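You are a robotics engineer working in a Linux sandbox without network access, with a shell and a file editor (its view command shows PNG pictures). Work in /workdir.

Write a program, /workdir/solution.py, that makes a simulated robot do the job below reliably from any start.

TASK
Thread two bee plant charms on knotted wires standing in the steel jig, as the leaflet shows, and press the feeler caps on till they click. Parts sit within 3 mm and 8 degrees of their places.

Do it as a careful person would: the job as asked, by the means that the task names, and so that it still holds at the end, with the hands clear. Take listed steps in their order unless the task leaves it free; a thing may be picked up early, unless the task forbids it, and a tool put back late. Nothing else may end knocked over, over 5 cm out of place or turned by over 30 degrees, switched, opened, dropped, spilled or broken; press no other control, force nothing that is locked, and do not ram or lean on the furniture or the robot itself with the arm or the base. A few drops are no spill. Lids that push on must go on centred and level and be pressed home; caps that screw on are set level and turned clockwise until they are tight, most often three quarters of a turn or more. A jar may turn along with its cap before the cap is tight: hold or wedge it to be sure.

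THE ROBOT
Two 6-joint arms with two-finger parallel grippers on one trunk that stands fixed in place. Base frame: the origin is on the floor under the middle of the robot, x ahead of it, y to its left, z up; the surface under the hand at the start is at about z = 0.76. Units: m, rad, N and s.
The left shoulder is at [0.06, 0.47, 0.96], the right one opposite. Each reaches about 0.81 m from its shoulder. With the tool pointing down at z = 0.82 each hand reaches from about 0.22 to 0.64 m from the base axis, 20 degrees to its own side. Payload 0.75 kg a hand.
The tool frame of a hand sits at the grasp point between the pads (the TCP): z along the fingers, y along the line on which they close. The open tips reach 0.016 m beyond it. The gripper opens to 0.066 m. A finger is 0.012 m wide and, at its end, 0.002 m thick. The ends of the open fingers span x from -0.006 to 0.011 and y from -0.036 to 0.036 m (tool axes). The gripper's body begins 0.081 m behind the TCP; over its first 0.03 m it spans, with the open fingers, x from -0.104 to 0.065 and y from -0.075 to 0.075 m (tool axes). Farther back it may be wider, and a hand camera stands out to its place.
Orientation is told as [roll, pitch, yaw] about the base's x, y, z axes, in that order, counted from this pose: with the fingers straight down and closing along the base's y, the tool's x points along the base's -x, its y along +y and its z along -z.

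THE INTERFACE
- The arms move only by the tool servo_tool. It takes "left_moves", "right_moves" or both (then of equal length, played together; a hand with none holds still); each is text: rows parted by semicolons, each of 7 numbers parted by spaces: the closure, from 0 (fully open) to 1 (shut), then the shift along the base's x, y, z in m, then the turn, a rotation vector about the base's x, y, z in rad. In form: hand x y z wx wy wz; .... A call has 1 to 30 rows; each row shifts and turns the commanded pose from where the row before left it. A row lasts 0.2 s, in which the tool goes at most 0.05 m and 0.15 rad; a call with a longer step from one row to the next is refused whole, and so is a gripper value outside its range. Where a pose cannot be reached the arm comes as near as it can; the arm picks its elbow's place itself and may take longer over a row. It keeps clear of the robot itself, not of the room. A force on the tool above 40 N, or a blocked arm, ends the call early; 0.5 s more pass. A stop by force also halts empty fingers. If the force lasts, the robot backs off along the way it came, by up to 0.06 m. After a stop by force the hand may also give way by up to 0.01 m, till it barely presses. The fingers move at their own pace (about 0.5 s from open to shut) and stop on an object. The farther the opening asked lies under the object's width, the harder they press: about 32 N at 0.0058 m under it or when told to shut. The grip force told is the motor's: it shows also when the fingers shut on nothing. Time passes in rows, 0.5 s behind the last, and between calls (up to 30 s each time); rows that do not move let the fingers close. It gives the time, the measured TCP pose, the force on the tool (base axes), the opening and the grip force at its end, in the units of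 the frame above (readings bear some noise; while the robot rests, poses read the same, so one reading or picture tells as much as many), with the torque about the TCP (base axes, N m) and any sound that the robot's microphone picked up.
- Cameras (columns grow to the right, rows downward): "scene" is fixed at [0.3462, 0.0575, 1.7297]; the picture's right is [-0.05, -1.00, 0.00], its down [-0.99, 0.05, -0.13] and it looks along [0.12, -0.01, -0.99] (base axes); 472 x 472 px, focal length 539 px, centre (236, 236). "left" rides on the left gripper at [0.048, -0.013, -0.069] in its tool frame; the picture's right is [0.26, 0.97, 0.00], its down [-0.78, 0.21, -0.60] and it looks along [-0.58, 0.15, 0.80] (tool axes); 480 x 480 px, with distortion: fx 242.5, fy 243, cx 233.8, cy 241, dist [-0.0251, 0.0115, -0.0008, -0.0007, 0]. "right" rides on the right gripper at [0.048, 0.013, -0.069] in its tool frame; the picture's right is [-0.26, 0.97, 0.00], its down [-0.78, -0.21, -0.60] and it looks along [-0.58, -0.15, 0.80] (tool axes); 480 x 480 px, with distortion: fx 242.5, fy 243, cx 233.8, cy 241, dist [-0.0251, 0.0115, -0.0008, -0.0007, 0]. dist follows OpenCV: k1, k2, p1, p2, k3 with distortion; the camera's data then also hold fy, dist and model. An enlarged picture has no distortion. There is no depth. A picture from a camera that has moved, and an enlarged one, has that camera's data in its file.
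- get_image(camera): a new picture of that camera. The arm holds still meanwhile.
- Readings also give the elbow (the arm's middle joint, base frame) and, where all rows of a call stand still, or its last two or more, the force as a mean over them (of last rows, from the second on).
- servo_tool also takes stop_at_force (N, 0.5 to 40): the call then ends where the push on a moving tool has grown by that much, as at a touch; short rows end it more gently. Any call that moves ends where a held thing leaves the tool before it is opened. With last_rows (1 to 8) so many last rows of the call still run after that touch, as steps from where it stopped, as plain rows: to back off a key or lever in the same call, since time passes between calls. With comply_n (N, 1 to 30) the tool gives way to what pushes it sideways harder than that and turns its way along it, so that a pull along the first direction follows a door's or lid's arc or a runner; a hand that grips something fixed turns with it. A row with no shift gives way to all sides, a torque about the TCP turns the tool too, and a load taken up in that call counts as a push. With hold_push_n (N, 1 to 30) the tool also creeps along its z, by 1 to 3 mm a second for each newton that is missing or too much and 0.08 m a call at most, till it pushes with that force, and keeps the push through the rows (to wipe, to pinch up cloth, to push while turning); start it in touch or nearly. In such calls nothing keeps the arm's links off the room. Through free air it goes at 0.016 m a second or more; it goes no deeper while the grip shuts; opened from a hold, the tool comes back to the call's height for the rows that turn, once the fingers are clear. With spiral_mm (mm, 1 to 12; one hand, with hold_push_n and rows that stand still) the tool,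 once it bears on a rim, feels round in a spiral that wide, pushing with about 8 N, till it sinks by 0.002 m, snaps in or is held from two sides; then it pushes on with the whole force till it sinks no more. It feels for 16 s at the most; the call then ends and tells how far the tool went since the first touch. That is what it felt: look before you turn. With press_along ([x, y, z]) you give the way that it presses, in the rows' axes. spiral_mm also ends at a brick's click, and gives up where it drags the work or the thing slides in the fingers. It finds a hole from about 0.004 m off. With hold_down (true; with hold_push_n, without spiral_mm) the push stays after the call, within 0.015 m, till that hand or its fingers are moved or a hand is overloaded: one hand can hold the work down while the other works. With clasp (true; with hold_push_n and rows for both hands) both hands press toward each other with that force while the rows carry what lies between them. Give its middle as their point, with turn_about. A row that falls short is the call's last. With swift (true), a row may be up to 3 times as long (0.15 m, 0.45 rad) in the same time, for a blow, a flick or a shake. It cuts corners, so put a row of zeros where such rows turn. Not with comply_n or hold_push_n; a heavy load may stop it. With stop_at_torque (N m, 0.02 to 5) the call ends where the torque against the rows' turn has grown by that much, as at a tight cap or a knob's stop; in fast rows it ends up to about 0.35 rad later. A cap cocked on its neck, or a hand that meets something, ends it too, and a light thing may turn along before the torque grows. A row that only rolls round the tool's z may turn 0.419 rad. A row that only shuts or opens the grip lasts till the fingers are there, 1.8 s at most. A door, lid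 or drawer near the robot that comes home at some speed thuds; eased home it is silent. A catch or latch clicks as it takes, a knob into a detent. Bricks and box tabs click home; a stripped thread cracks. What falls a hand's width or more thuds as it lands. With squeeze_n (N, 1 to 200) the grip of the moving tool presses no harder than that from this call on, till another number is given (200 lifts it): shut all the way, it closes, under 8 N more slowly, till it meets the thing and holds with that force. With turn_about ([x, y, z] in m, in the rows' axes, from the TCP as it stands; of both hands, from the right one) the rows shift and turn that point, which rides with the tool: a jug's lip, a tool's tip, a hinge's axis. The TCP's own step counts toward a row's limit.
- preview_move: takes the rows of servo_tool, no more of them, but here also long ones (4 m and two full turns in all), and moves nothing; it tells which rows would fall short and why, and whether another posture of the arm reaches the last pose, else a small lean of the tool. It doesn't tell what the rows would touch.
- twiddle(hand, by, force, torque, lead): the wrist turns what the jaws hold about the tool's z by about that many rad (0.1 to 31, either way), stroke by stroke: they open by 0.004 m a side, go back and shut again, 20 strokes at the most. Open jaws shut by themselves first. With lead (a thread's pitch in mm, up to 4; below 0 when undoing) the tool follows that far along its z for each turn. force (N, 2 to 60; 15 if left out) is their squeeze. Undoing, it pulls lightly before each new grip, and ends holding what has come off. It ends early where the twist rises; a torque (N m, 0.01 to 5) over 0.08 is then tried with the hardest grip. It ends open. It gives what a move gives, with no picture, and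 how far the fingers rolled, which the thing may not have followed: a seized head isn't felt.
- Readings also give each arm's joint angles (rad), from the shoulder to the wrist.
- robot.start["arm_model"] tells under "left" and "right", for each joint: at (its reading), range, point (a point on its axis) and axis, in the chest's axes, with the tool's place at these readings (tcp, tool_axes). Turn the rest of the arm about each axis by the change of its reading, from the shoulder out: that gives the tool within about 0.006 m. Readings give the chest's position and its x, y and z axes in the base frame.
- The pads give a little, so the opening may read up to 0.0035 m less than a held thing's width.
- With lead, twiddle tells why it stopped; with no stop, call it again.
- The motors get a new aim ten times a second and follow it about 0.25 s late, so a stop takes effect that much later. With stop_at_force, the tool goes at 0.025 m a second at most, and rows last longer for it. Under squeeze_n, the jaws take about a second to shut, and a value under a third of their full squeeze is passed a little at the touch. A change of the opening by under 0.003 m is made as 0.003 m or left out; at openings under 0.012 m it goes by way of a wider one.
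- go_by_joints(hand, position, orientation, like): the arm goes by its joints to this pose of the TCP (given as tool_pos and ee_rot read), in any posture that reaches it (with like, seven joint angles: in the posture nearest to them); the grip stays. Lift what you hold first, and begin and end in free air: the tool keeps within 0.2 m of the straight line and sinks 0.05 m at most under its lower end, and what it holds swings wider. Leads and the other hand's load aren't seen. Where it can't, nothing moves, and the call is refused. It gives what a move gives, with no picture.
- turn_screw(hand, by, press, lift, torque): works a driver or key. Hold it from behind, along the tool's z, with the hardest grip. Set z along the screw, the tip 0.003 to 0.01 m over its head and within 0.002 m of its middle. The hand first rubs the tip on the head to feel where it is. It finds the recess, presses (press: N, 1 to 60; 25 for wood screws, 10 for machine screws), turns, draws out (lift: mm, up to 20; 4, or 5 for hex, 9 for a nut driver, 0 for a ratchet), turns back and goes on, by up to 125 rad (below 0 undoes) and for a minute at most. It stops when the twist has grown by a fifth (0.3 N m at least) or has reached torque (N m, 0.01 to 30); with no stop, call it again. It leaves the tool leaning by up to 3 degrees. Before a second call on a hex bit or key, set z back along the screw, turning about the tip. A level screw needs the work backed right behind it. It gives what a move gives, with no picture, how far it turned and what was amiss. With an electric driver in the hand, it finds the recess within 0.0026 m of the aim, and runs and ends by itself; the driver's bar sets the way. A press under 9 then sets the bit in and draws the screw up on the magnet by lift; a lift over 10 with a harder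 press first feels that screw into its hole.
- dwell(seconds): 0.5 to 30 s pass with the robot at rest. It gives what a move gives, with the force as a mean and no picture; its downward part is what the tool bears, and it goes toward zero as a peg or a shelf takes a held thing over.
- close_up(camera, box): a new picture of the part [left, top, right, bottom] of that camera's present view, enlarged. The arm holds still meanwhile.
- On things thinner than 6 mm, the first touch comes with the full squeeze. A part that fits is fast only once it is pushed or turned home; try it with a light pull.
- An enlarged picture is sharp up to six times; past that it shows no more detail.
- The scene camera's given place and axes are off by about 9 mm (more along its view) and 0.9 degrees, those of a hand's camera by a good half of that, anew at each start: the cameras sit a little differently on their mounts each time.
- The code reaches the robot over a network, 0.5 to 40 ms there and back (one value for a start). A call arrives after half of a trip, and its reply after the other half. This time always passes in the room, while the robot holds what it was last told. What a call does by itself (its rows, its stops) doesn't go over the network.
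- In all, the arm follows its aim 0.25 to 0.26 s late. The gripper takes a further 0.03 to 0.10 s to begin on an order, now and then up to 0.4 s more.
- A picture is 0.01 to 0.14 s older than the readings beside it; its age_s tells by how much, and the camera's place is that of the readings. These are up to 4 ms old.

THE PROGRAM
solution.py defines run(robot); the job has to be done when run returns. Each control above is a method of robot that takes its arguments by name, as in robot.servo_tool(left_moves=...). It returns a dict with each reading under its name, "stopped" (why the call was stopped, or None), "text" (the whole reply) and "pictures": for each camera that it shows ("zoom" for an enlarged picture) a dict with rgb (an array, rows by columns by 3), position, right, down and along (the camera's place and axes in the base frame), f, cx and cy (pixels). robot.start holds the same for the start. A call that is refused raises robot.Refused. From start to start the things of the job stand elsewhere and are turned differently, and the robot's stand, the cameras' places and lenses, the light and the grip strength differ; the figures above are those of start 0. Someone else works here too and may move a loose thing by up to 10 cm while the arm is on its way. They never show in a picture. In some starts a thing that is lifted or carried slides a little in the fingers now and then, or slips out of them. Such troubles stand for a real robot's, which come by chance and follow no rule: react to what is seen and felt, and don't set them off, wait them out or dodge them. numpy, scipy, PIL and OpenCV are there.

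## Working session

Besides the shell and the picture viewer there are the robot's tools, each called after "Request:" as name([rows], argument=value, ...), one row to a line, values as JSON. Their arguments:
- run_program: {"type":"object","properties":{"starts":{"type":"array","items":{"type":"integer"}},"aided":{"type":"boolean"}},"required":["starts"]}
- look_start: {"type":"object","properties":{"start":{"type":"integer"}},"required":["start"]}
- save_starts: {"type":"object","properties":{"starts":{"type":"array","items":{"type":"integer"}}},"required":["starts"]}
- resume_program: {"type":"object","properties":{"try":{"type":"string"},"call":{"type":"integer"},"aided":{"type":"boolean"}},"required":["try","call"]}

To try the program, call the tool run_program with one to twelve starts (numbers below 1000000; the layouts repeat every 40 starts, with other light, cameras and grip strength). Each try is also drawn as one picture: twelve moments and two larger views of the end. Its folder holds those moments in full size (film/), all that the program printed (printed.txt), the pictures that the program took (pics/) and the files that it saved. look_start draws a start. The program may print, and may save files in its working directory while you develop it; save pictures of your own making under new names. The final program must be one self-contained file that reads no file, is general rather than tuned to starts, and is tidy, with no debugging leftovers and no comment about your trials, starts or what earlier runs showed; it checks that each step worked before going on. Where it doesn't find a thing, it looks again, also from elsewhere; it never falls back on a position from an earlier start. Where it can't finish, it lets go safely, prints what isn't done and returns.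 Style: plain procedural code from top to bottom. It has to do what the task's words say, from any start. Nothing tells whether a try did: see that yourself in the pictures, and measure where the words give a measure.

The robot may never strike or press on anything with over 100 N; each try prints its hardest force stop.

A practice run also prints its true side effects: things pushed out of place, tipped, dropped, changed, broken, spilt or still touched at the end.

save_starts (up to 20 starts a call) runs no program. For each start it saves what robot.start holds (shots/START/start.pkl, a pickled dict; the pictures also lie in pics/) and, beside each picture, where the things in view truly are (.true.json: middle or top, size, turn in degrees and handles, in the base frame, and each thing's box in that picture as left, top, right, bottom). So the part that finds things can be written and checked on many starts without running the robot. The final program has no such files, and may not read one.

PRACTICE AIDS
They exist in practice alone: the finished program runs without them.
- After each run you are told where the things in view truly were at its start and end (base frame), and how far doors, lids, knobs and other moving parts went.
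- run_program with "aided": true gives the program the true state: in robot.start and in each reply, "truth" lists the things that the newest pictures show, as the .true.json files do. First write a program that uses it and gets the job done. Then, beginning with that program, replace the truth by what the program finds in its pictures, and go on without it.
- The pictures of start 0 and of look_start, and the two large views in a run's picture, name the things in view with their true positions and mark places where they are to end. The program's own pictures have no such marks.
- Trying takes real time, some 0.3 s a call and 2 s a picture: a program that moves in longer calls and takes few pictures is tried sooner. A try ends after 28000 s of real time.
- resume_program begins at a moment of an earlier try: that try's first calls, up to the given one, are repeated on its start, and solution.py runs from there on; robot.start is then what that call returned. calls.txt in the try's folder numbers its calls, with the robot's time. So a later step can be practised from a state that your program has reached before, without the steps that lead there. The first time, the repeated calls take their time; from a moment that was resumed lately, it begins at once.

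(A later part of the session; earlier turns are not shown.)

```bash
cd /workdir; grep -v "glide" runs/031_start20/log.txt | cut -c1-230
```

```text
2383.2 v0 KEYS {'truth': [{'name': 'knotted twin wire', 'centre': [0.505, -0.016, 0.834], 'size': [0.005, 0.005, 0.121], 'yaw': 159.0, 'tilt': 2, 'foot_top_z': [0.774, 0.895]}, {'name': 'tail bead', 'centre': [0.505, -0.017, 0.832
2404.7 v4   jig [ 8.35 -0.95  0.6 ] yaw -0.1 tilt 0.0 [0.8  0.7  0.89 0.83] 620
2404.7 v4   refit cap [ 12.    32.65 134.16] yaw 2.4 tilt 1.3 [-0.02 -0.56  0.12 -1.53 -0.61 -0.7 ] [0.85 0.86 0.86 0.85] 248
2404.7 v4 LEAN 0 [ 3.59 -1.4   0.  ] 3.86 [-0.11  0.1  -0.05 -0.13 -0.04 -0.03  0.2  -0.02] [ 12.    32.65 134.16] yaw 2.4 tilt 1.3
2404.7 v4   refit cap [  5.51 -35.59 134.17] yaw -179.2 tilt 1.3 [-0.86  1.41  0.04 -1.03 -0.   -0.21] [0.74 0.86 0.81 0.86] 179
2404.7 v4 LEAN 1 [-2.78  0.36  0.  ] 2.81 [-0.34 -0.11 -0.14 -0.21 -0.28 -0.14  0.02  0.05] [  5.51 -35.59 134.17] yaw -179.2 tilt 1.3
2445.7 v8   jig [ 8.81 -1.06  0.68] yaw -0.1 tilt 0.0 [0.78 0.83 0.88 0.81] 660
2445.7 v8   refit cap [ 12.25  32.61 134.22] yaw 2.3 tilt 2.0 [ 0.13  0.14 -0.05 -1.28 -0.65 -0.63] [0.88 0.87 0.85 0.85] 258
2445.7 v8 LEAN 0 [ 3.35 -1.33  0.  ] 3.61 [ 0.02  0.04  0.05 -0.12 -0.05 -0.    0.1   0.01] [ 12.25  32.61 134.22] yaw 2.3 tilt 2.0
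2445.7 v8   refit cap [  6.16 -35.16 134.34] yaw -179.4 tilt 1.1 [ 0.02  0.63 -0.14 -0.37  0.43 -0.04] [0.85 0.88 0.85 0.85] 260
2445.7 v8 LEAN 1 [-2.57  0.9   0.  ] 2.72 [-0.14  0.13  0.04 -0.25 -0.06 -0.2   0.09 -0.03] [  6.16 -35.16 134.34] yaw -179.4 tilt 1.1
2482.3 v12   jig [ 7.98 -0.73  0.98] yaw -0.2 tilt 0.0 [0.8  0.81 0.86 0.81] 670
2482.3 v12   refit cap [ 11.55  33.16 134.44] yaw 2.8 tilt 2.1 [ 0.6  -0.    0.51 -1.98 -0.1  -0.42] [0.87 0.86 0.75 0.85] 242
2482.3 v12 LEAN 0 [ 3.47 -1.11  0.  ] 3.64 [-0.12 -0.12 -0.08 -0.06 -0.19 -0.06 -0.01 -0.08] [ 11.55  33.16 134.44] yaw 2.8 tilt 2.1
2482.3 v12   refit cap [  5.88 -35.32 134.63] yaw -178.9 tilt 2.4 [-0.73 -0.38  0.32 -0.65  0.27  0.25] [0.86 0.79 0.87 0.73] 182
2482.3 v12 LEAN 1 [-2.    0.41  0.  ] 2.04 [-0.16 -0.41 -0.14 -0.34 -0.28 -0.37  0.23 -0.04] [  5.88 -35.32 134.63] yaw -178.9 tilt 2.4
2490.8 v12 TRUTH [('knotted t', [0.505, -0.016, 0.834], 159.0, 2), ('eyelet wi', [0.507, -0.017, 0.874], 89.0, 2), ('eyed head', [0.501, -0.085, 0.881], -90.0, 1), ('knotted t', [0.503, -0.085, 0.834], -96.0, 1), ('eyelet wi', [0.
2490.8 v12 reseat cap stands 3.6 mm aside 0.6041280902327244
2490.8 v12 grasp cap left [ 13.53  33.26 134.86] yaw 2.3 tilt 1.8 width 11 open 20 cost 0.0 tool z [ 0.14 -0.99 -0.02] x [-0.03  0.01 -1.  ]
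2500.7 v13   refit cap [ 12.24  32.23 134.94] yaw 2.6 tilt 1.9 [ 0.07  0.08  0.33 -1.29 -1.03  0.08] [0.82] 47
2509.4 v14   refit cap [ 12.47  32.48 134.99] yaw 2.4 tilt 2.1 [ 0.15  0.08 -0.24  0.4  -0.34 -0.01] [0.83] 63
2513.3 v14   at grip [-2.05  0.33  0.37] [-3.2, 1.3, 1.3]
2526.5 v15   refit cap [ 12.43  32.38 135.06] yaw 2.5 tilt 1.9 [-0.29 -0.09  0.16  0.1  -0.47  0.24] [0.82] 61
2531.3 v15   at grip [-1.41  0.46  0.15] [-4.1, 2.1, 2.0]
2532.4 v15   shut 10.1 33.0
2532.4 v16   refit cap [ 11.99  32.63 134.81] yaw -31.5 tilt 3.0 [ 0.77  0.92  0.32 -0.28 -0.19 -0.05] [0.74] 25
2532.4 v16   refit cap [ 12.13  31.93 135.14] yaw -18.0 tilt 2.8 [ 1.2   0.42  2.35 -0.14 -0.89  0.28] [0.76] 25
2532.4 v16   refit cap [ 12.12  31.89 135.1 ] yaw -12.6 tilt 3.3 [ 1.71  0.54 -3.71 -0.15 -0.93  0.24] [0.69] 25
2532.4 v16   refit cap [ 12.04  32.67 134.8 ] yaw 5.1 tilt 3.2 [ 0.77  1.11  2.55 -0.23 -0.14 -0.07] [0.72] 27
2532.4 v16   refit cap [ 11.98  32.63 134.84] yaw 13.8 tilt 2.3 [ 0.4   0.31 -0.25 -0.29 -0.19 -0.02] [0.69] 25
2532.4 v16   refit cap [ 12.02  32.67 134.82] yaw 25.6 tilt 2.8 [ 0.45  0.84  0.08 -0.25 -0.15 -0.05] [0.66] 26
2532.4 v16   refit cap [ 12.01  32.66 134.82] yaw 36.8 tilt 2.7 [ 0.44  0.69 -0.1  -0.26 -0.16 -0.04] [0.63] 24
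2532.4 v16   regripped [ 12.04  32.67 134.8 ] yaw 5.1 tilt 3.2 [ 12.27  32.82 134.86]
2542.1 v16   stood [-1.97  0.61 -0.13] [-0.95  0.3  -0.  ]
2542.1 v16   home [ 10.3   33.43 134.74] yaw 0.3 tilt 2.4 [2.9, -1.8, 5.9]
2544.2 v16   withdraw [0.09 0.06 0.99] [ 4.24  4.39  4.51  5.25  7.21  7.87  8.29 11.22 15.  ]
2568.0 v18 inspect cap [ 12.47  33.43 134.68] yaw -2.1 tilt 1.1 0.87 [0.87 0.85] 124 [42.  0.  6.  9.  7.  8. 26. 26.] [ 0. inf]
2576.9 v20 inspect wings [ 11.8   33.96 111.96] yaw -5.6 tilt 1.2 0.88 [0.91 0.82] 169 [12.  0.  7.  1.  4. 43. 39. 34. 30.] [ 0. inf]
2586.9 v22 inspect head [ 11.45  33.34 121.86] yaw -7.9 tilt 1.9 0.83 [0.86 0.78] 149 [41.  0. 10. 21. 35.] [42. 61.]
2609.6 v26   jig [ 8.95 -1.03  0.33] yaw 0.1 tilt 0.0 [0.79 0.68 0.84 0.9 ] 635
2609.6 v26   refit cap [  5.93 -35.23 134.08] yaw -178.9 tilt 0.5 [-0.03  1.35  0.41 -0.61  0.36 -0.3 ] [0.74 0.86 0.83 0.77] 194
2609.6 v26 LEAN 1 [-3.06  0.8   0.  ] 3.16 [-0.52  0.17  0.45 -0.25 -0.26  0.02 -0.01  0.07] [  5.93 -35.23 134.08] yaw -178.9 tilt 0.5
2609.6 v26   refit cap [ 12.04  32.84 134.18] yaw -2.1 tilt 2.3 [ 0.53  1.05 -0.06 -0.43 -0.59 -0.5 ] [0.87 0.86 0.84 0.62] 222
2609.6 v26 LEAN 0 [ 3.13 -1.13  0.  ] 3.33 [-0.07  0.2   0.3  -0.17 -0.01  0.16  0.17  0.16] [ 12.04  32.84 134.18] yaw -2.1 tilt 2.3
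2621.0 v26 TRUTH [('knotted t', [0.505, -0.016, 0.834], 154.0, 2), ('eyelet wi', [0.506, -0.016, 0.874], 84.0, 2), ('eyed head', [0.501, -0.085, 0.881], -90.0, 1), ('knotted t', [0.503, -0.085, 0.834], -96.0, 1), ('eyelet wi', [0.
2621.0 v26 reseat cap stands 3.2 mm aside 0.5408163265308146
2621.0 v26 grasp cap right [  6.53 -35.59 134.38] yaw -179.3 tilt 1.8 width 11 open 20 cost 0.0 tool z [ 0.09  1.   -0.  ] x [ 0.03 -0.01 -1.  ]
2630.9 v27   refit cap [  6.22 -34.2  134.  ] yaw -179.5 tilt 1.6 [ 0.15  0.14 -0.19 -0.31  1.39 -0.38] [0.8] 35
2639.8 v28   refit cap [  6.2  -34.58 134.42] yaw -179.4 tilt 1.3 [-0.17  0.34  0.04  0.24  0.92  0.26] [0.82] 60
2644.6 v28   at grip [-0.99 -0.19  0.4 ] [-0.8, -1.0, 2.1]
2645.7 v28   shut 10.1 33.3
2645.7 v29   refit cap [  5.31 -34.28 134.57] yaw 153.3 tilt 8.7 [-2.29 -7.01  7.19 -0.72  1.17  0.57] [0.52] 19
2645.7 v29   refit cap [  5.37 -36.4  132.7 ] yaw 178.6 tilt 2.2 [ 2.05  2.35 20.84 -0.67 -0.95 -1.3 ] [0.64] 29
2645.7 v29   refit cap [  6.27 -35.45 134.02] yaw 179.1 tilt 0.9 [-0.36  0.71  9.91  0.24  0.    0.03] [0.71] 38
2645.7 v29   refit cap [  6.54 -35.24 134.19] yaw 179.8 tilt 1.5 [-0.11 -0.21 -0.82  0.51  0.22  0.19] [0.75] 41
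2645.7 v29   refit cap [  6.46 -35.35 133.96] yaw -173.2 tilt 3.9 [-1.71 -1.96 -5.25  0.43  0.1  -0.03] [0.62] 29
2645.7 v29   refit cap [  6.12 -35.43 134.02] yaw -160.9 tilt 8.3 [ 1.01 -7.04 -4.51  0.08  0.02  0.02] [0.61] 26
2645.7 v29   refit cap [  6.06 -35.46 133.85] yaw -152.6 tilt 10.1 [-2.39 -8.39 -7.89  0.02 -0.01 -0.14] [0.54] 18
2645.7 v29   regripped [  6.54 -35.24 134.19] yaw 179.8 tilt 1.5 [  6.03 -35.45 134.  ]
2655.8 v29   stood [ 4.6  -1.09 -0.18] [ 0.97 -0.25 -0.  ]
2655.8 v29   home [ 10.63 -36.54 133.82] yaw -179.5 tilt 0.8 [-2.0, -0.1, -1.0]
2656.7 v29   withdraw [-0.66 -0.68  0.31] [ 1.5   3.06  5.65  5.85  6.6   7.56 10.13 15.   15.  ]
2684.4 v31 inspect cap [ 11.27 -34.11 134.65] yaw 1.3 tilt 0.8 0.87 [0.86 0.86] 121 [42.  0.  6.  8.  5.  8. 25. 26.] [ 0. inf]
2696.6 v33 inspect wings [ 10.58 -34.55 111.76] yaw 1.3 tilt 0.9 0.91 [0.92 0.88] 190 [ 9.  0.  0.  0.  0. 44. 41. 50. 45.] [ 0. inf]
2707.3 v35 inspect head [ 11.01 -34.85 121.36] yaw 1.0 tilt 1.5 0.86 [0.88 0.82] 162 [42.  0. 19. 36. 23.] [42. 62.]
2742.2 v39   jig [ 8.62 -1.37  0.52] yaw -0.2 tilt 0.0 [0.85 0.87 0.83 0.89] 693
2742.2 v39   refit cap [ 11.58  32.69 134.26] yaw -2.3 tilt 2.1 [-0.09  1.08 -0.22 -0.9  -0.74 -0.41] [0.85 0.85 0.86 0.86] 254
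2742.2 v39 LEAN 0 [ 2.81 -0.94  0.  ] 2.96 [ 0.11 -0.07  0.32 -0.13  0.11 -0.01  0.06 -0.1 ] [ 11.58  32.69 134.26] yaw -2.3 tilt 2.1
2742.2 v39   refit cap [ 10.46 -34.97 134.35] yaw 1.7 tilt 0.3 [ 0.68 -0.24  0.36 -0.8  -0.86 -0.3 ] [0.87 0.79 0.82 0.71] 230
2742.2 v39 LEAN 1 [1.99 1.41 0.  ] 2.43 [-0.11 -0.13  0.48 -0.03  0.   -0.09 -0.11 -0.1 ] [ 10.46 -34.97 134.35] yaw 1.7 tilt 0.3
2753.5 v39 TRUTH [('knotted t', [0.505, -0.016, 0.834], 154.0, 2), ('eyelet wi', [0.506, -0.017, 0.874], 86.0, 2), ('eyed head', [0.506, -0.085, 0.881], -89.0, 1), ('knotted t', [0.505, -0.085, 0.834], -95.0, 1), ('eyelet wi', [0.
2753.5 v39 reseat cap stands 3.0 mm aside 0.6452372803068557
2753.5 v39 grasp cap left [ 12.47  33.43 134.68] yaw -2.1 tilt 1.1 width 11 open 20 cost 0.1 tool z [ 0.07 -0.99 -0.14] x [-0.03  0.14 -0.99]
2763.3 v40   refit cap [ 12.36  32.31 135.01] yaw -2.4 tilt 1.5 [-0.08  0.45 -0.32 -0.11 -1.12  0.34] [0.84] 62
2774.7 v41   refit cap [ 12.05  32.75 135.08] yaw -2.3 tilt 1.5 [-0.02  0.    0.1  -0.08 -0.5  -0.12] [0.8] 62
2778.6 v41   at grip [ 0.5  -0.19 -0.22] [-3.7, 2.7, 1.2]
2779.7 v41   shut 10.1 33.3
2779.7 v42   refit cap [ 11.93  32.99 134.94] yaw -36.3 tilt 1.5 [ 0.82 -0.55  0.31 -0.03 -0.13 -0.01] [0.78] 37
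2779.7 v42   refit cap [ 11.96  32.98 134.96] yaw -25.2 tilt 1.6 [ 0.72 -0.23 -0.04  0.01 -0.14  0.  ] [0.79] 36
2779.7 v42   refit cap [ 11.99  32.97 135.  ] yaw -18.2 tilt 1.6 [-0.26  0.1  -4.45  0.04 -0.15  0.04] [0.79] 37
2779.7 v42   refit cap [ 11.97  32.96 134.98] yaw -4.0 tilt 1.1 [ 0.43 -0.7  -1.74  0.02 -0.15  0.03] [0.8] 37
2779.7 v42   refit cap [ 12.02  32.98 134.95] yaw 9.6 tilt 2.0 [ 0.68  0.25  0.39  0.06 -0.13 -0.  ] [0.77] 36
2779.7 v42   refit cap [ 11.92  32.96 135.02] yaw 20.9 tilt 0.3 [-0.43 -1.72  0.25 -0.03 -0.15  0.06] [0.78] 38
2779.7 v42   refit cap [ 11.96  32.97 134.95] yaw 21.3 tilt 1.6 [  0.7   -0.4  -10.75   0.01  -0.14  -0.  ] [0.73] 35
2779.7 v42   regripped [ 11.97  32.96 134.98] yaw -4.0 tilt 1.1 [ 11.95  33.12 134.95]
2791.4 v42   stood [-2.99  1.29 -0.21] [-0.95  0.32 -0.  ]
2791.4 v42   home [  8.96  34.41 134.75] yaw 0.3 tilt 1.1 [3.6, -2.0, 6.1]
2793.8 v42   withdraw [0. 0. 1.] [ 4.23  4.16  4.73  6.    7.11  7.33  8.49 12.98 15.  ]
2825.7 v44 inspect cap [  9.57  37.04 134.97] yaw -178.2 tilt 1.7 0.87 [0.84 0.89] 127 [44.  0.  6.  9.  8.  8. 25. 26.] [ 0. inf]
2839.6 v46 inspect wings [  9.17  36.51 112.05] yaw 0.6 tilt 2.0 0.87 [0.9  0.81] 193 [18.  0. 10.  5.  3. 44. 39. 38. 35.] [ 0. inf]
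2849.0 v48 inspect head [  8.68  37.06 122.  ] yaw -2.4 tilt 2.0 0.79 [0.82 0.74] 148 [45.  0. 13. 16. 32.] [42. 56.]
2869.0 v52   jig [ 8.79 -1.12  0.3 ] yaw -0.0 tilt 0.0 [0.8  0.68 0.78 0.89] 607
2869.0 v52   refit cap [ 10.81 -34.48 134.06] yaw 1.1 tilt 1.4 [ 0.62  0.94 -0.27 -0.46 -0.37 -0.59] [0.85 0.84 0.86 0.85] 227
2869.0 v52 LEAN 1 [2.03 1.64 0.  ] 2.61 [-0.5  -0.02  0.27 -0.2  -0.23  0.02 -0.12 -0.  ] [ 10.81 -34.48 134.06] yaw 1.1 tilt 1.4
2869.0 v52   refit cap [  8.72  37.07 133.98] yaw -178.1 tilt 1.8 [ 0.12 -0.4   0.18 -0.85  0.04 -1.  ] [0.83 0.88 0.84 0.88] 245
2869.0 v52 LEAN 0 [-0.07  3.19  0.  ] 3.19 [-0.16  0.09  0.18 -0.25  0.01  0.34  0.1  -0.15] [  8.72  37.07 133.98] yaw -178.1 tilt 1.8
2880.8 v52 TRUTH [('knotted t', [0.504, -0.014, 0.834], 158.0, 2), ('eyelet wi', [0.504, -0.013, 0.874], 91.0, 2), ('eyed head', [0.506, -0.085, 0.881], -89.0, 1), ('knotted t', [0.505, -0.085, 0.834], -95.0, 1), ('eyelet wi', [0.
2880.8 v52 reseat cap stands 2.6 mm aside 0.5408163265308146
2880.8 v52 grasp cap right [ 11.27 -34.11 134.65] yaw 1.3 tilt 0.8 width 11 open 20 cost 0.0 tool z [ 0.08  1.   -0.01] x [-0.01 -0.01 -1.  ]
2890.6 v53   refit cap [ 11.29 -33.8  134.49] yaw 1.2 tilt 1.3 [ 0.12  0.67 -0.09  0.02  0.31 -0.16] [0.84] 36
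2901.1 v54   refit cap [ 11.1  -33.78 134.53] yaw 1.2 tilt 1.1 [ 0.21 -0.07 -0.07 -0.12  0.34 -0.01] [0.8] 59
2906.0 v54   at grip [-0.12 -0.01  0.01] [-3.0, -1.1, 1.7]
2907.1 v54   shut 10.1 33.7
2907.1 v55   refit cap [ 10.44 -33.1  134.34] yaw -25.9 tilt 7.8 [-1.75 -8.51  7.36 -0.61  0.91 -0.09] [0.55] 21
2907.1 v55   refit cap [ 10.98 -33.88 134.19] yaw -11.8 tilt 3.8 [-0.91 -4.58  9.84 -0.06  0.12 -0.24] [0.58] 26
2907.1 v55   refit cap [ 10.96 -33.89 134.28] yaw -6.3 tilt 1.1 [-0.57 -1.75  3.98 -0.08  0.12 -0.15] [0.63] 30
2907.1 v55   refit cap [ 11.15 -33.8  134.32] yaw 1.1 tilt 1.6 [-0.27  0.42 -0.12  0.1   0.2  -0.11] [0.76] 43
2907.1 v55   refit cap [ 11.13 -33.81 134.31] yaw 1.9 tilt 1.9 [ -0.51   0.59 -10.69   0.09   0.19  -0.12] [0.78] 45
2907.1 v55   refit cap [ 11.34 -33.83 134.09] yaw 13.8 tilt 6.5 [ -1.11   5.22 -10.29   0.3    0.18  -0.34] [0.6] 27
2907.1 v55   refit cap [ 11.12 -33.85 134.27] yaw 35.6 tilt 1.2 [-0.59 -0.35  0.01  0.08  0.16 -0.16] [0.52] 19
2907.1 v55   regripped [ 11.15 -33.8  134.32] yaw 1.1 tilt 1.6 [ 11.04 -34.01 134.43]
2913.2 v55   stood [-3.48 -2.36  0.11] [-0.78 -0.63 -0.  ]
2913.2 v55   home [  7.56 -36.36 134.54] yaw 0.9 tilt 2.1 [4.5, 2.3, -2.9]
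2915.4 v55   withdraw [0. 0. 1.] [ 4.22  4.25  4.96  6.32  7.4   7.3   8.26 12.18 15.  ]
2944.0 v57 inspect cap [ 11.47 -35.04 134.47] yaw 1.8 tilt 1.0 0.87 [0.87 0.86] 124 [43.  0.  5.  9.  7.  8. 26. 26.] [ 0. inf]
2960.1 v59 inspect wings [ 11.03 -35.22 111.59] yaw 0.8 tilt 0.7 0.9 [0.91 0.86] 170 [11.  0.  0.  0.  3. 36. 34. 44. 41.] [ 0. inf]
2973.5 v61 inspect head [ 11.34 -35.22 121.69] yaw 2.1 tilt 1.3 0.79 [0.86 0.69] 133 [46.  0. 15. 25. 13.] [34. 48.]
3010.9 v65   jig [ 8.46 -1.02  0.95] yaw -0.2 tilt 0.0 [0.8  0.87 0.81 0.88] 677
3010.9 v65   refit cap [  7.81  37.1  134.77] yaw -178.7 tilt 2.6 [-0.83 -0.05 -0.44 -1.77  0.06 -0.2 ] [0.87 0.69 0.84 0.73] 219
3010.9 v65 LEAN 0 [-0.78  3.12  0.  ] 3.22 [ 0.07 -0.3   0.42 -0.06  0.1  -0.07  0.2  -0.2 ] [  7.81  37.1  134.77] yaw -178.7 tilt 2.6
3010.9 v65   refit cap [ 10.83 -35.11 134.88] yaw 1.2 tilt 0.9 [-0.21 -0.21 -0.54 -0.64 -0.07  0.41] [0.   0.69 0.84 0.83] 145
3010.9 v65 LEAN 1 [2.5  0.91 0.  ] 2.66 [ 0.    0.    0.35 -0.01  0.02  0.09  0.16 -0.07] [ 10.83 -35.11 134.88] yaw 1.2 tilt 0.9
3022.8 v65 TRUTH [('knotted t', [0.504, -0.014, 0.834], 158.0, 2), ('eyelet wi', [0.503, -0.013, 0.874], 90.0, 2), ('eyed head', [0.506, -0.086, 0.881], -89.0, 1), ('knotted t', [0.505, -0.086, 0.834], -95.0, 1), ('eyelet wi', [0.
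3022.8 v65 reseat cap stands 3.2 mm aside 0.6452372803068557
3022.8 v65 grasp cap left [  9.57  37.04 134.97] yaw -178.2 tilt 1.7 width 11 open 20 cost 0.1 tool z [ 0.13 -0.99 -0.1 ] x [-0.01  0.1  -0.99]
3032.9 v66   refit cap [  8.54  36.35 135.04] yaw -178.0 tilt 2.1 [-0.32 -0.13  0.26 -1.04 -0.69  0.06] [0.85] 56
3041.6 v67   refit cap [  8.55  36.54 135.12] yaw -178.2 tilt 2.0 [ 0.07  0.13 -0.21  0.1  -0.13  0.02] [0.82] 63
3047.3 v67   at grip [ 0.27  0.42 -0.03] [-0.3, 0.4, 0.8]
3048.5 v67   shut 10.1 32.5
3048.5 v68   refit cap [  8.37  36.54 134.99] yaw 145.5 tilt 1.5 [ 0.54 -0.2  -1.91 -0.13 -0.15 -0.07] [0.75] 36
3048.5 v68   refit cap [  8.38  36.56 135.  ] yaw 158.9 tilt 1.9 [ 0.23 -0.35  0.03 -0.11 -0.13 -0.06] [0.8] 34
3048.5 v68   refit cap [  8.38  36.54 135.07] yaw 174.3 tilt 3.3 [-1.37  0.79  3.91 -0.12 -0.15  0.  ] [0.79] 35
3048.5 v68   refit cap [  8.55  35.87 135.23] yaw -174.5 tilt 0.9 [ 1.25 -0.12  3.72  0.05 -0.82  0.17] [0.81] 36
3048.5 v68   refit cap [  8.38  36.54 134.98] yaw -165.6 tilt 1.2 [ 0.74  0.22  1.13 -0.12 -0.15 -0.08] [0.78] 36
3048.5 v68   refit cap [  8.35  36.52 135.02] yaw -155.1 tilt 2.0 [ 0.13 -0.39  0.19 -0.15 -0.17 -0.04] [0.77] 36
3048.5 v68   refit cap [  8.34  36.54 134.97] yaw -143.9 tilt 1.7 [ 1.07 -1.09 -0.12 -0.15 -0.14 -0.09] [0.73] 35
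3048.5 v68   regripped [  8.55  35.87 135.23] yaw -174.5 tilt 0.9 [  8.5   36.69 135.06]
3056.4 v68   stood [ 0.42 -4.99  1.95] [ 0.24 -0.97 -0.  ]
3056.4 v68   home [  8.92  31.7  137.02] yaw -179.9 tilt 0.4 [-1.3, 1.4, -0.9]
3057.6 v68   withdraw [0.27 0.11 0.95] [ 1.94  2.92  4.77  7.03  7.54  6.55  7.5  11.25 15.  ]
3081.3 v70 inspect cap [  8.94  32.95 134.7 ] yaw 176.0 tilt 0.6 0.87 [0.86 0.85] 125 [42.  0.  6.  9.  8.  9. 26. 25.] [ 0. inf]
3093.4 v72 inspect wings [  9.53  33.54 111.96] yaw 174.5 tilt 0.4 0.88 [0.88 0.88] 176 [16.  0.  5.  4.  2. 33. 31. 45. 42.] [ 0. inf]
3103.8 v74 inspect head [  9.86  33.79 121.95] yaw -7.6 tilt 0.8 0.83 [0.89 0.75] 166 [47.  0. 15. 34. 23.] [48. 68.]
3134.8 v78   jig [ 9.03 -1.15  1.  ] yaw -0.3 tilt 0.0 [0.8  0.77 0.9  0.81] 699
3134.8 v78   refit cap [ 11.24 -35.28 134.68] yaw 1.7 tilt 0.5 [ 0.28 -0.45 -0.08 -0.23 -0.24  0.21] [0.85 0.77 0.62 0.85] 224
3134.8 v78 LEAN 1 [2.37 0.88 0.  ] 2.53 [ 0.12 -0.36 -0.32  0.1   0.01 -0.02  0.11 -0.11] [ 11.24 -35.28 134.68] yaw 1.7 tilt 0.5
3134.8 v78   refit cap [  8.64  33.16 134.75] yaw 174.9 tilt 1.3 [ 0.89  0.23 -1.08 -0.3   0.21  0.05] [0.84 0.81 0.64 0.76] 151
3134.8 v78 LEAN 0 [-0.54 -0.69  0.  ] 0.88 [ 0.26 -0.38 -0.33  0.27  0.14  0.05  0.26 -0.16] [  8.64  33.16 134.75] yaw 174.9 tilt 1.3
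3142.6 v78 TRUTH [('knotted t', [0.504, -0.016, 0.834], 152.0, 0), ('eyelet wi', [0.504, -0.017, 0.874], 85.0, 0), ('eyed head', [0.506, -0.086, 0.881], -89.0, 1), ('knotted t', [0.505, -0.085, 0.834], -95.0, 1), ('eyelet wi', [0.
3142.6 v78 reseat cap stands 2.5 mm aside 0.5408163265308146
3142.6 v78 grasp cap right [ 11.47 -35.04 134.47] yaw 1.8 tilt 1.0 width 11 open 20 cost 0.0 tool z [ 0.07  1.   -0.  ] x [-0.02 -0.   -1.  ]
3152.4 v79   refit cap [ 11.17 -34.65 134.35] yaw 1.6 tilt 1.3 [ 0.18  0.35 -0.18 -0.3   0.39 -0.12] [0.83] 38
3164.1 v80   refit cap [ 11.09 -34.58 134.56] yaw 1.6 tilt 1.3 [-0.02 -0.04 -0.03 -0.01  0.37  0.17] [0.79] 55
3167.1 v80   at grip [ 0.34 -0.66 -0.18] [-2.7, -1.5, 1.4]
3168.2 v80   shut 10.1 33.1
3168.2 v81   refit cap [ 11.62 -35.91 133.52] yaw -31.9 tilt 12.6 [ 3.01 10.87  1.31  0.62 -0.98 -0.86] [0.55] 21
3168.2 v81   refit cap [ 11.7  -34.94 134.22] yaw -25.4 tilt 10.3 [ 1.61  8.89 -3.83  0.7  -0.01 -0.17] [0.54] 22
3168.2 v81   refit cap [ 10.83 -35.11 134.16] yaw 0.6 tilt 1.4 [ 0.07  0.18 10.42 -0.17 -0.18 -0.22] [0.77] 45
3168.2 v81   refit cap [ 10.94 -34.77 134.41] yaw 1.2 tilt 1.3 [-0.18 -0.01 -0.4  -0.06  0.16  0.02] [0.77] 45
3168.2 v81   refit cap [ 10.96 -34.74 134.42] yaw 2.1 tilt 1.4 [ -0.38   0.07 -10.82  -0.04   0.19   0.04] [0.77] 44
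3168.2 v81   refit cap [ 10.92 -34.97 134.34] yaw 22.3 tilt 7.7 [ 0.41 -8.97 -2.32 -0.08 -0.03 -0.05] [0.61] 25
3168.2 v81   refit cap [ 11.96 -34.57 133.81] yaw 34.4 tilt 11.8 [-2.56 10.21 -1.89  0.96  0.36 -0.57] [0.63] 26
3168.2 v81   regripped [ 10.94 -34.77 134.41] yaw 1.2 tilt 1.3 [ 11.01 -34.93 134.39]
3174.0 v81   stood [-2.07 -1.39 -0.29] [-0.94 -0.35 -0.  ]
3174.0 v81   home [  8.93 -36.32 134.1 ] yaw 0.8 tilt 0.8 [2.6, 0.7, 5.8]
3176.0 v81   withdraw [0. 0. 1.] [ 4.11  4.05  4.51  5.7   7.64  7.66  8.56 12.22 15.  ]
3205.9 v83 inspect cap [  7.78 -37.37 134.71] yaw -179.3 tilt 1.2 0.87 [0.86 0.86] 125 [42.  0.  5.  9.  8.  8. 27. 26.] [ 0. inf]
3216.3 v85 inspect wings [  8.37 -37.14 111.92] yaw 0.6 tilt 1.3 0.88 [0.91 0.83] 202 [16.  0.  9.  5.  3. 39. 39. 47. 42.] [ 0. inf]
3225.6 v87 inspect head [  8.67 -38.21 121.14] yaw 0.4 tilt 0.5 0.81 [0.89 0.7 ] 156 [39.  0. 14. 24. 34.] [44. 66.]
3258.7 v91   jig [ 8.78 -1.36  1.14] yaw -0.2 tilt 0.0 [0.81 0.79 0.83 0.78] 610
3258.7 v91   refit cap [  8.36  32.62 134.59] yaw 176.3 tilt 0.6 [ 0.18  0.18  0.25 -0.57 -0.33 -0.1 ] [0.88 0.85 0.73 0.86] 238
3258.7 v91 LEAN 0 [-0.55 -1.02  0.  ] 1.16 [-0.3  -0.25  0.39 -0.22 -0.24 -0.14  0.13  0.03] [  8.36  32.62 134.59] yaw 176.3 tilt 0.6
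3258.7 v91   refit cap [  7.59 -38.29 134.62] yaw -179.0 tilt 2.0 [ 0.19 -0.84  0.38 -0.19 -0.91 -0.08] [0.86 0.84 0.87 0.86] 256
3258.7 v91 LEAN 1 [-1.06 -1.93  0.  ] 2.2 [-0.23 -0.59  0.29 -0.17 -0.08 -0.37  0.13 -0.16] [  7.59 -38.29 134.62] yaw -179.0 tilt 2.0
3272.5 v91 TRUTH [('knotted t', [0.504, -0.016, 0.834], 152.0, 0), ('eyelet wi', [0.504, -0.017, 0.874], 85.0, 0), ('eyed head', [0.503, -0.088, 0.881], -90.0, 1), ('knotted t', [0.503, -0.087, 0.834], -95.0, 1), ('eyelet wi', [0.
```

```bash
cd /workdir; cat src/35_survey.py
```

```text
# ---------------------------------------------------------------- finding and inspecting parts

TABLE = np.array([[-160.0, -380.0], [195.0, 380.0]])  # the part of the table that is searched
SURVEY_POSES = ((-130, 90, 250, -10, 0, 0), (-110, 220, 200, -60, -10, -30), (10, 90, 230, -35, 35, -130), (20, 120, 230, -50, 35, 130))


def parts(kind, threaded=False):
    return [thing for thing in STATE["things"] if thing["kind"] == kind and ("hole" in thing) == threaded]


def missing():
    return [kind for kind in ORDER if len(parts(kind)) + len(parts(kind, True)) < 2]


def stack(hole):
    """The wire at a hole of the jig and the parts on it, from the bottom up."""
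    return [thing for kind in ORDER for thing in parts(kind, True) if thing["hole"] == hole]


def open_holes(kind):
    return [hole for hole in (0, 1) if len(stack(hole)) == ORDER.index(kind)]


def seat(kind, hole, turn=0.0):
    return STATE["jig"] @ shift([0, HOLES[hole], SEATS[kind]]) @ spin(2, turn)


def lean_through(hole, point):
    """Leans the wire at a hole, with the parts on it, so that it runs through a world point."""
    foot = carry(seat("wire", hole), (12 - WIRE) * UP)
    axis = nudged(shift(foot), np.r_[np.cross(UP, unit(point - foot)), 0, 0, 0])
    for thing in stack(hole):
        thing["pose"] = axis @ shift((SEATS[thing["kind"]] - foot[2]) * UP) @ spin(2, yaw_of(thing["pose"]))


def middle_of(thing):
    return carry(thing["pose"], dict(wire=np.mean(KNOT), wings=3, cap=5, jig=JIG_TOP).get(thing["kind"], 0) * UP)


def span_of(thing):
    return dict(wire=75, wings=72, cap=40, jig=130).get(thing["kind"], 34) + 2 * thing["doubt"]


def nearer_hand(place):
    return "left" if carry(inverse(ARM["left"]["base"]), place)[1] > 0 else "right"


def free_hand(place):
    """The hand that is to look at a place; the other one goes out of its way."""
    hand = nearer_hand(place)
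    hand = OTHER[hand] if ARM[hand]["held"] else hand
    park(OTHER[hand])
    return hand


def look_from_elsewhere(hand, thing, eyes, elevations, facing, span):
    """One more close picture of a thing, from another side than some earlier eyes; none if there is no such place."""
    at = middle_of(thing)
    covered = unit(np.reshape(eyes, (-1, 3)) - at)
    marks = at + ring_places(4, 4) + np.outer([0, 3, -3, 3, -3, 3, -3], UP)
    placed = place_camera(hand, marks, span_of(thing) * 0.6, (110, 110 + max(span, 110)), elevations,
                          lambda sides: 4 * np.exp(5 * (np.abs(sides @ covered.T) - 1)).sum(1) - sides @ facing, [thing])
    return [look(hand, at, span)] if placed else []


def eyes_of(views):
    return [view["pose"][:3, 3] for view in views]


def tidy_pose(kind, pose):
    """Of the poses that look the same, the one with the part's y level and its z up, or else toward the nearer shoulder."""
    inward = unit(shoulder_of(nearer_hand(pose[:3, 3])) - pose[:3, 3]) * [1, 1, 0]
    if kind in ("body", "collar") and pose[:3, 2] @ (UP + 0.5 * inward) < 0:
        pose = pose @ spin(0, np.pi)
    return pose @ spin(2, np.arctan2(pose[2, 1], pose[2, 0])) if kind in ROUND and abs(pose[2, 2]) < 0.9 else pose


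def inspect(thing, kinds=()):
    """Finds the kind and the exact pose of a thing that is within its doubt of where it is thought to be."""
    hand, views = free_hand(thing["pose"][:3, 3]), []
    upright = "hole" in thing or thing["kind"] == "wire"
    elevations, front = ((5, 50), np.array([-1.0, 0, 0])) if upright else ((20, 75), np.zeros(3))
    for _ in range(2):
        for _ in range(2):
            views += look_from_elsewhere(hand, thing, eyes_of(views), elevations, front, span_of(thing))
        if len(views) < 2:
            return False
        reach = (thing["doubt"] + 2, thing["doubt"] + 2, 3 if upright else 5)
        if thing["kind"] == "wire":
            fit = dict(fit_wire(thing, views[-2:], 6), kind="wire")
        else:
            fit = best_fit(dict(identify(kind, thing["pose"][:3, 3], views[-2:], reach, [thing], upright), kind=kind)
                           for kind in kinds or [thing["kind"]])
        mark(views[-2:], fit["kind"], fit); log("inspect", fit["kind"], show(fit["pose"]), round(fit["score"], 2), fit["scores"], round(fit["evidence"]), fit["pieces"].round(), np.round([fit["eyes"], fit.get("lead", 0)]))  #DEV
        seen = believed(fit, 35 if upright else 45 if fit["kind"] in ("tail", "collar") else 60)
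        if (seen and fit["scores"].min() > 0.5) or (fit["evidence"] < 20 and not upright):
            break
        if not upright:
            thing["pose"] = fit["pose"]
    if not seen:
        return False
    thing.update(kind=fit["kind"], pose=fit["pose"], doubt=0)
    views = views[-2:]
    for extra in range(4 if thing["kind"] == "head" else 0):
        if fit["lead"] > 15 and fit["eyes"] > 15:
            break
        facing = -2 * thing["pose"][:3, 0] * (extra % 2 == 0)
        views += look_from_elsewhere(hand, thing, eyes_of(views), (15, 75), facing, span_of(thing))
        fit = identify("head", thing["pose"][:3, 3], views, (2, 2, 2), [thing], upright)
        mark(views, "head", fit); log("  eyes", show(fit["pose"]), round(fit["score"], 2), fit["pieces"].round(), round(fit["eyes"]), round(fit["lead"]))  #DEV
        thing["pose"] = fit["pose"]
    thing["pose"] = tidy_pose(thing["kind"], thing["pose"])
    return True


def find_jig():
    """Looks where the jig has got to, and how the wires lean in it."""
    jig, views = dict(kind="jig", pose=STATE["jig"], doubt=10), []
    for wire in parts("wire", True):
        wire["doubt"] = 12
    hand = free_hand(jig["pose"][:3, 3])
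    for reach in (8, 20, 45):
        while len(views) < 2 and (more := look_from_elsewhere(hand, jig, eyes_of(views), (35, 75), -UP, 150 + reach)):
            views += more
        fit = fit_jig(views, reach) if views else None
        if fit and shown_by_all(fit, 60) and believed(fit, 100):
            STATE["jig"] = shift(-fit["pose"][2, 3] * UP) @ fit["pose"]
            break
        views = views[1:]
    for wire in parts("wire", True):
        lean_through(wire["hole"], seat("wire", wire["hole"])[:3, 3])
        wire["doubt"] = 3
    for wire in parts("wire", True):
        inspect(wire)
        lean_through(wire["hole"], wire["pose"][:3, 3])


def seen_in_place(thing, hole):
    """Looks whether a part sits at its place at a hole of the jig. It counts as being there until it is forgotten."""
    thing.update(pose=seat(thing["kind"], hole), hole=hole, doubt=3)
    STATE["things"] = all_but(thing) + [thing]
    if not inspect(thing) or thing["pose"][2, 3] < SEATS[thing["kind"]] - 2.5:
        return False
    if thing["kind"] == "wire":
        lean_through(hole, thing["pose"][:3, 3])
    return True


def odd_pixels(view):
    """How far each pixel differs in brightness and warmth from the bare surface around it, and which surface it shows."""
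    eye, size = view["pose"][:3, 3], len(view["rgb"])
    ways = rays(view, np.stack(np.meshgrid(*[np.arange(0.5, size, 2)] * 2), -1))
    solids = screens(view) + [planes_of([*peg, 0] + turned([(0, 5.5), (17, 5.5), (22, 1.5)], 6)) for peg in PEGS]
    tones = np.log(cv2.GaussianBlur(view["rgb"], (0, 0), 0.5) + 10) @ np.float32([[0.33, 0.5], [0.33, 0.5], [0.33, -1]])
    odd, surfaces = np.zeros_like(tones), np.zeros((size, size))
    for number, height in enumerate((0, MAT_TOP, JIG_TOP), 1):
        points = eye + ways * (height - eye[2]) / np.minimum(ways[..., 2:], -0.05)
        bare = [np.abs(carry(inverse(STATE["table"]), points)[..., :2] - TABLE.mean(0)) < np.ptp(TABLE, axis=0) / 2, np.abs(points[..., :2]) < MAT,
                np.abs(carry(inverse(STATE["jig"]), points)[..., :2]) < JIG - 2][number - 1].all(-1)
        if bare.any():
            shaded = gaps(points[bare], np.zeros(1), bench()[number:]) < 5
            bare[bare] = ~shaded & ~hidden(eye, points[bare] + 0.2 * UP, solids).any(1)
        bare = cv2.erode(cv2.resize(np.float32(bare), (size, size), interpolation=cv2.INTER_NEAREST), np.ones((3, 3)))
        weight = bare
        for blur, slack in ((30, 0.3), (16, 0.15), (9, 0.1)):
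            usual = cv2.GaussianBlur(tones * weight[..., None], (0, 0), blur) / (cv2.GaussianBlur(weight, (0, 0), blur)[..., None] + 1e-9)
            weight = bare / (1 + (length(tones - usual) / slack) ** 2) ** 2
        odd, surfaces = odd + (tones - usual) * bare[..., None], np.where(bare, number, surfaces)
    return odd, surfaces


def survey_map(views):
    """A grid of places just over the bench, and at each how much the views show there: anything, warm colour, black."""
    grid = np.stack(np.meshgrid(*[np.arange(low, high, 2.0) for low, high in TABLE.T], [6.0], indexing="ij"), -1)[:, :, 0]
    grid = carry(STATE["table"], grid)
    on_jig = (np.abs(carry(inverse(STATE["jig"]), grid)[..., :2]) < JIG).all(-1)
    grid[..., 2] += np.where(on_jig, JIG_TOP, (np.abs(grid[..., :2]) < BOARD).all(-1) * MAT_TOP)
    votes = np.zeros((*on_jig.shape, 4))
    for view in views:
        odd, surfaces = odd_pixels(view)
        unlike_shade = np.where(surfaces == 2, odd.max(-1), length(odd))
        signs = np.dstack([np.clip(unlike_shade / 0.15 - 1, 0, 1), odd[..., 1] > 0.6, (odd[..., 0] < -0.7) & (odd[..., 1] < 0.6), surfaces > 0])
        pixels, depth = project(view, grid), carry(inverse(view["pose"]), grid)[..., 2]
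        weight = in_picture(view, pixels) * (depth > 50) * np.minimum(250 / length(grid - view["pose"][:3, 3]), 1) ** 2
        for high in (False, True):
            shown = cv2.GaussianBlur(np.float32(signs * ((surfaces == 3) == high)[..., None]), (0, 0), 1.2)
            votes += sample(shown, pixels) * (weight * (on_jig == high))[..., None]
    votes = cv2.GaussianBlur(votes, (0, 0), 1.5)
    return grid, votes[..., :3] / (votes[..., 3:] + 0.03 * len(views))


def survey_views():
    """Whole pictures of the bench from both hands, each time from somewhat different places."""
    views = []
    for hand in HANDS:
        park(OTHER[hand])
        shape_fingers(hand, 66)
        for row in SURVEY_POSES:
            if travel(hand, posture(hand, *RNG.normal(row, [12, 12, 5, 8, 3, 8]))):
                views.append(look(hand))
    return views


def survey(views, tried):
    """Looks closely at the likeliest places in some whole pictures until no part is missing, but at none for a third time."""
    grid, votes = survey_map(views)
    strength = votes.sum(-1) * np.where((grid[..., 0] < 135) & (np.abs(grid[..., 1]) < 290), 1, 0.3)
    peaks = np.argwhere((strength == cv2.dilate(strength, np.ones((9, 9)))) & (strength > 0.22))
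    keep_map(grid, votes)  #DEV
    for row, column in sorted(peaks, key=lambda peak: -strength[tuple(peak)])[:22]:
        place, (_, warm, black) = grid[row, column], votes[row, column]
        if not missing() or any(length(load_balls(thing["kind"], thing["pose"])[:, :3] - place).min() < 9 for thing in STATE["things"]):
            continue
        if sum(length(place - earlier) < 6 for earlier in tried) > 1:
            continue
        tried.append(place)
        log("candidate", place, votes[row, column])  #DEV
        groups = [("body", "cap", "collar", "tail")] if warm > 0.15 else [("head", "tail"), ("wings",)][::1 if black > 0.25 else -1]
        for kinds in groups:
            kinds = [kind for kind in kinds if kind in missing() or kind in ("body", "cap", "head")]
            thing = dict(kind=(kinds or ["wings"])[-1], pose=shift(place), doubt=6)
            for _ in range(3 if "wings" in kinds else 0):
                weight = (length(grid - thing["pose"][:3, 3]) < 28) * np.clip(votes[..., 0] - 0.1 - votes[..., 1], 1e-6, 0.3)
                thing.update(pose=shift(np.tensordot(weight, grid) / weight.sum()), doubt=16)
            if set(kinds) & set(missing()) and inspect(thing, kinds):
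                STATE["things"] = [other for other in STATE["things"] if length(other["pose"][:3, 3] - thing["pose"][:3, 3]) > 5] + [thing]
                break


def find_parts(kind):
    """Makes sure that the loose parts of a kind are known exactly, and searches the bench for any that are gone."""
    tried = []
    for attempt in range(4):
        for thing in parts(kind):
            if (thing["doubt"] or len(parts(kind)) + len(parts(kind, True)) > 2) and not inspect(thing):
                forget(thing)
        for hole in open_holes(kind) if attempt == 2 else ():
            if kind in missing() and not seen_in_place(thing := dict(kind=kind), hole):
                forget(thing)
        if kind not in missing():
            break
        survey(follow_board(survey_views()), tried)
    return parts(kind)
```

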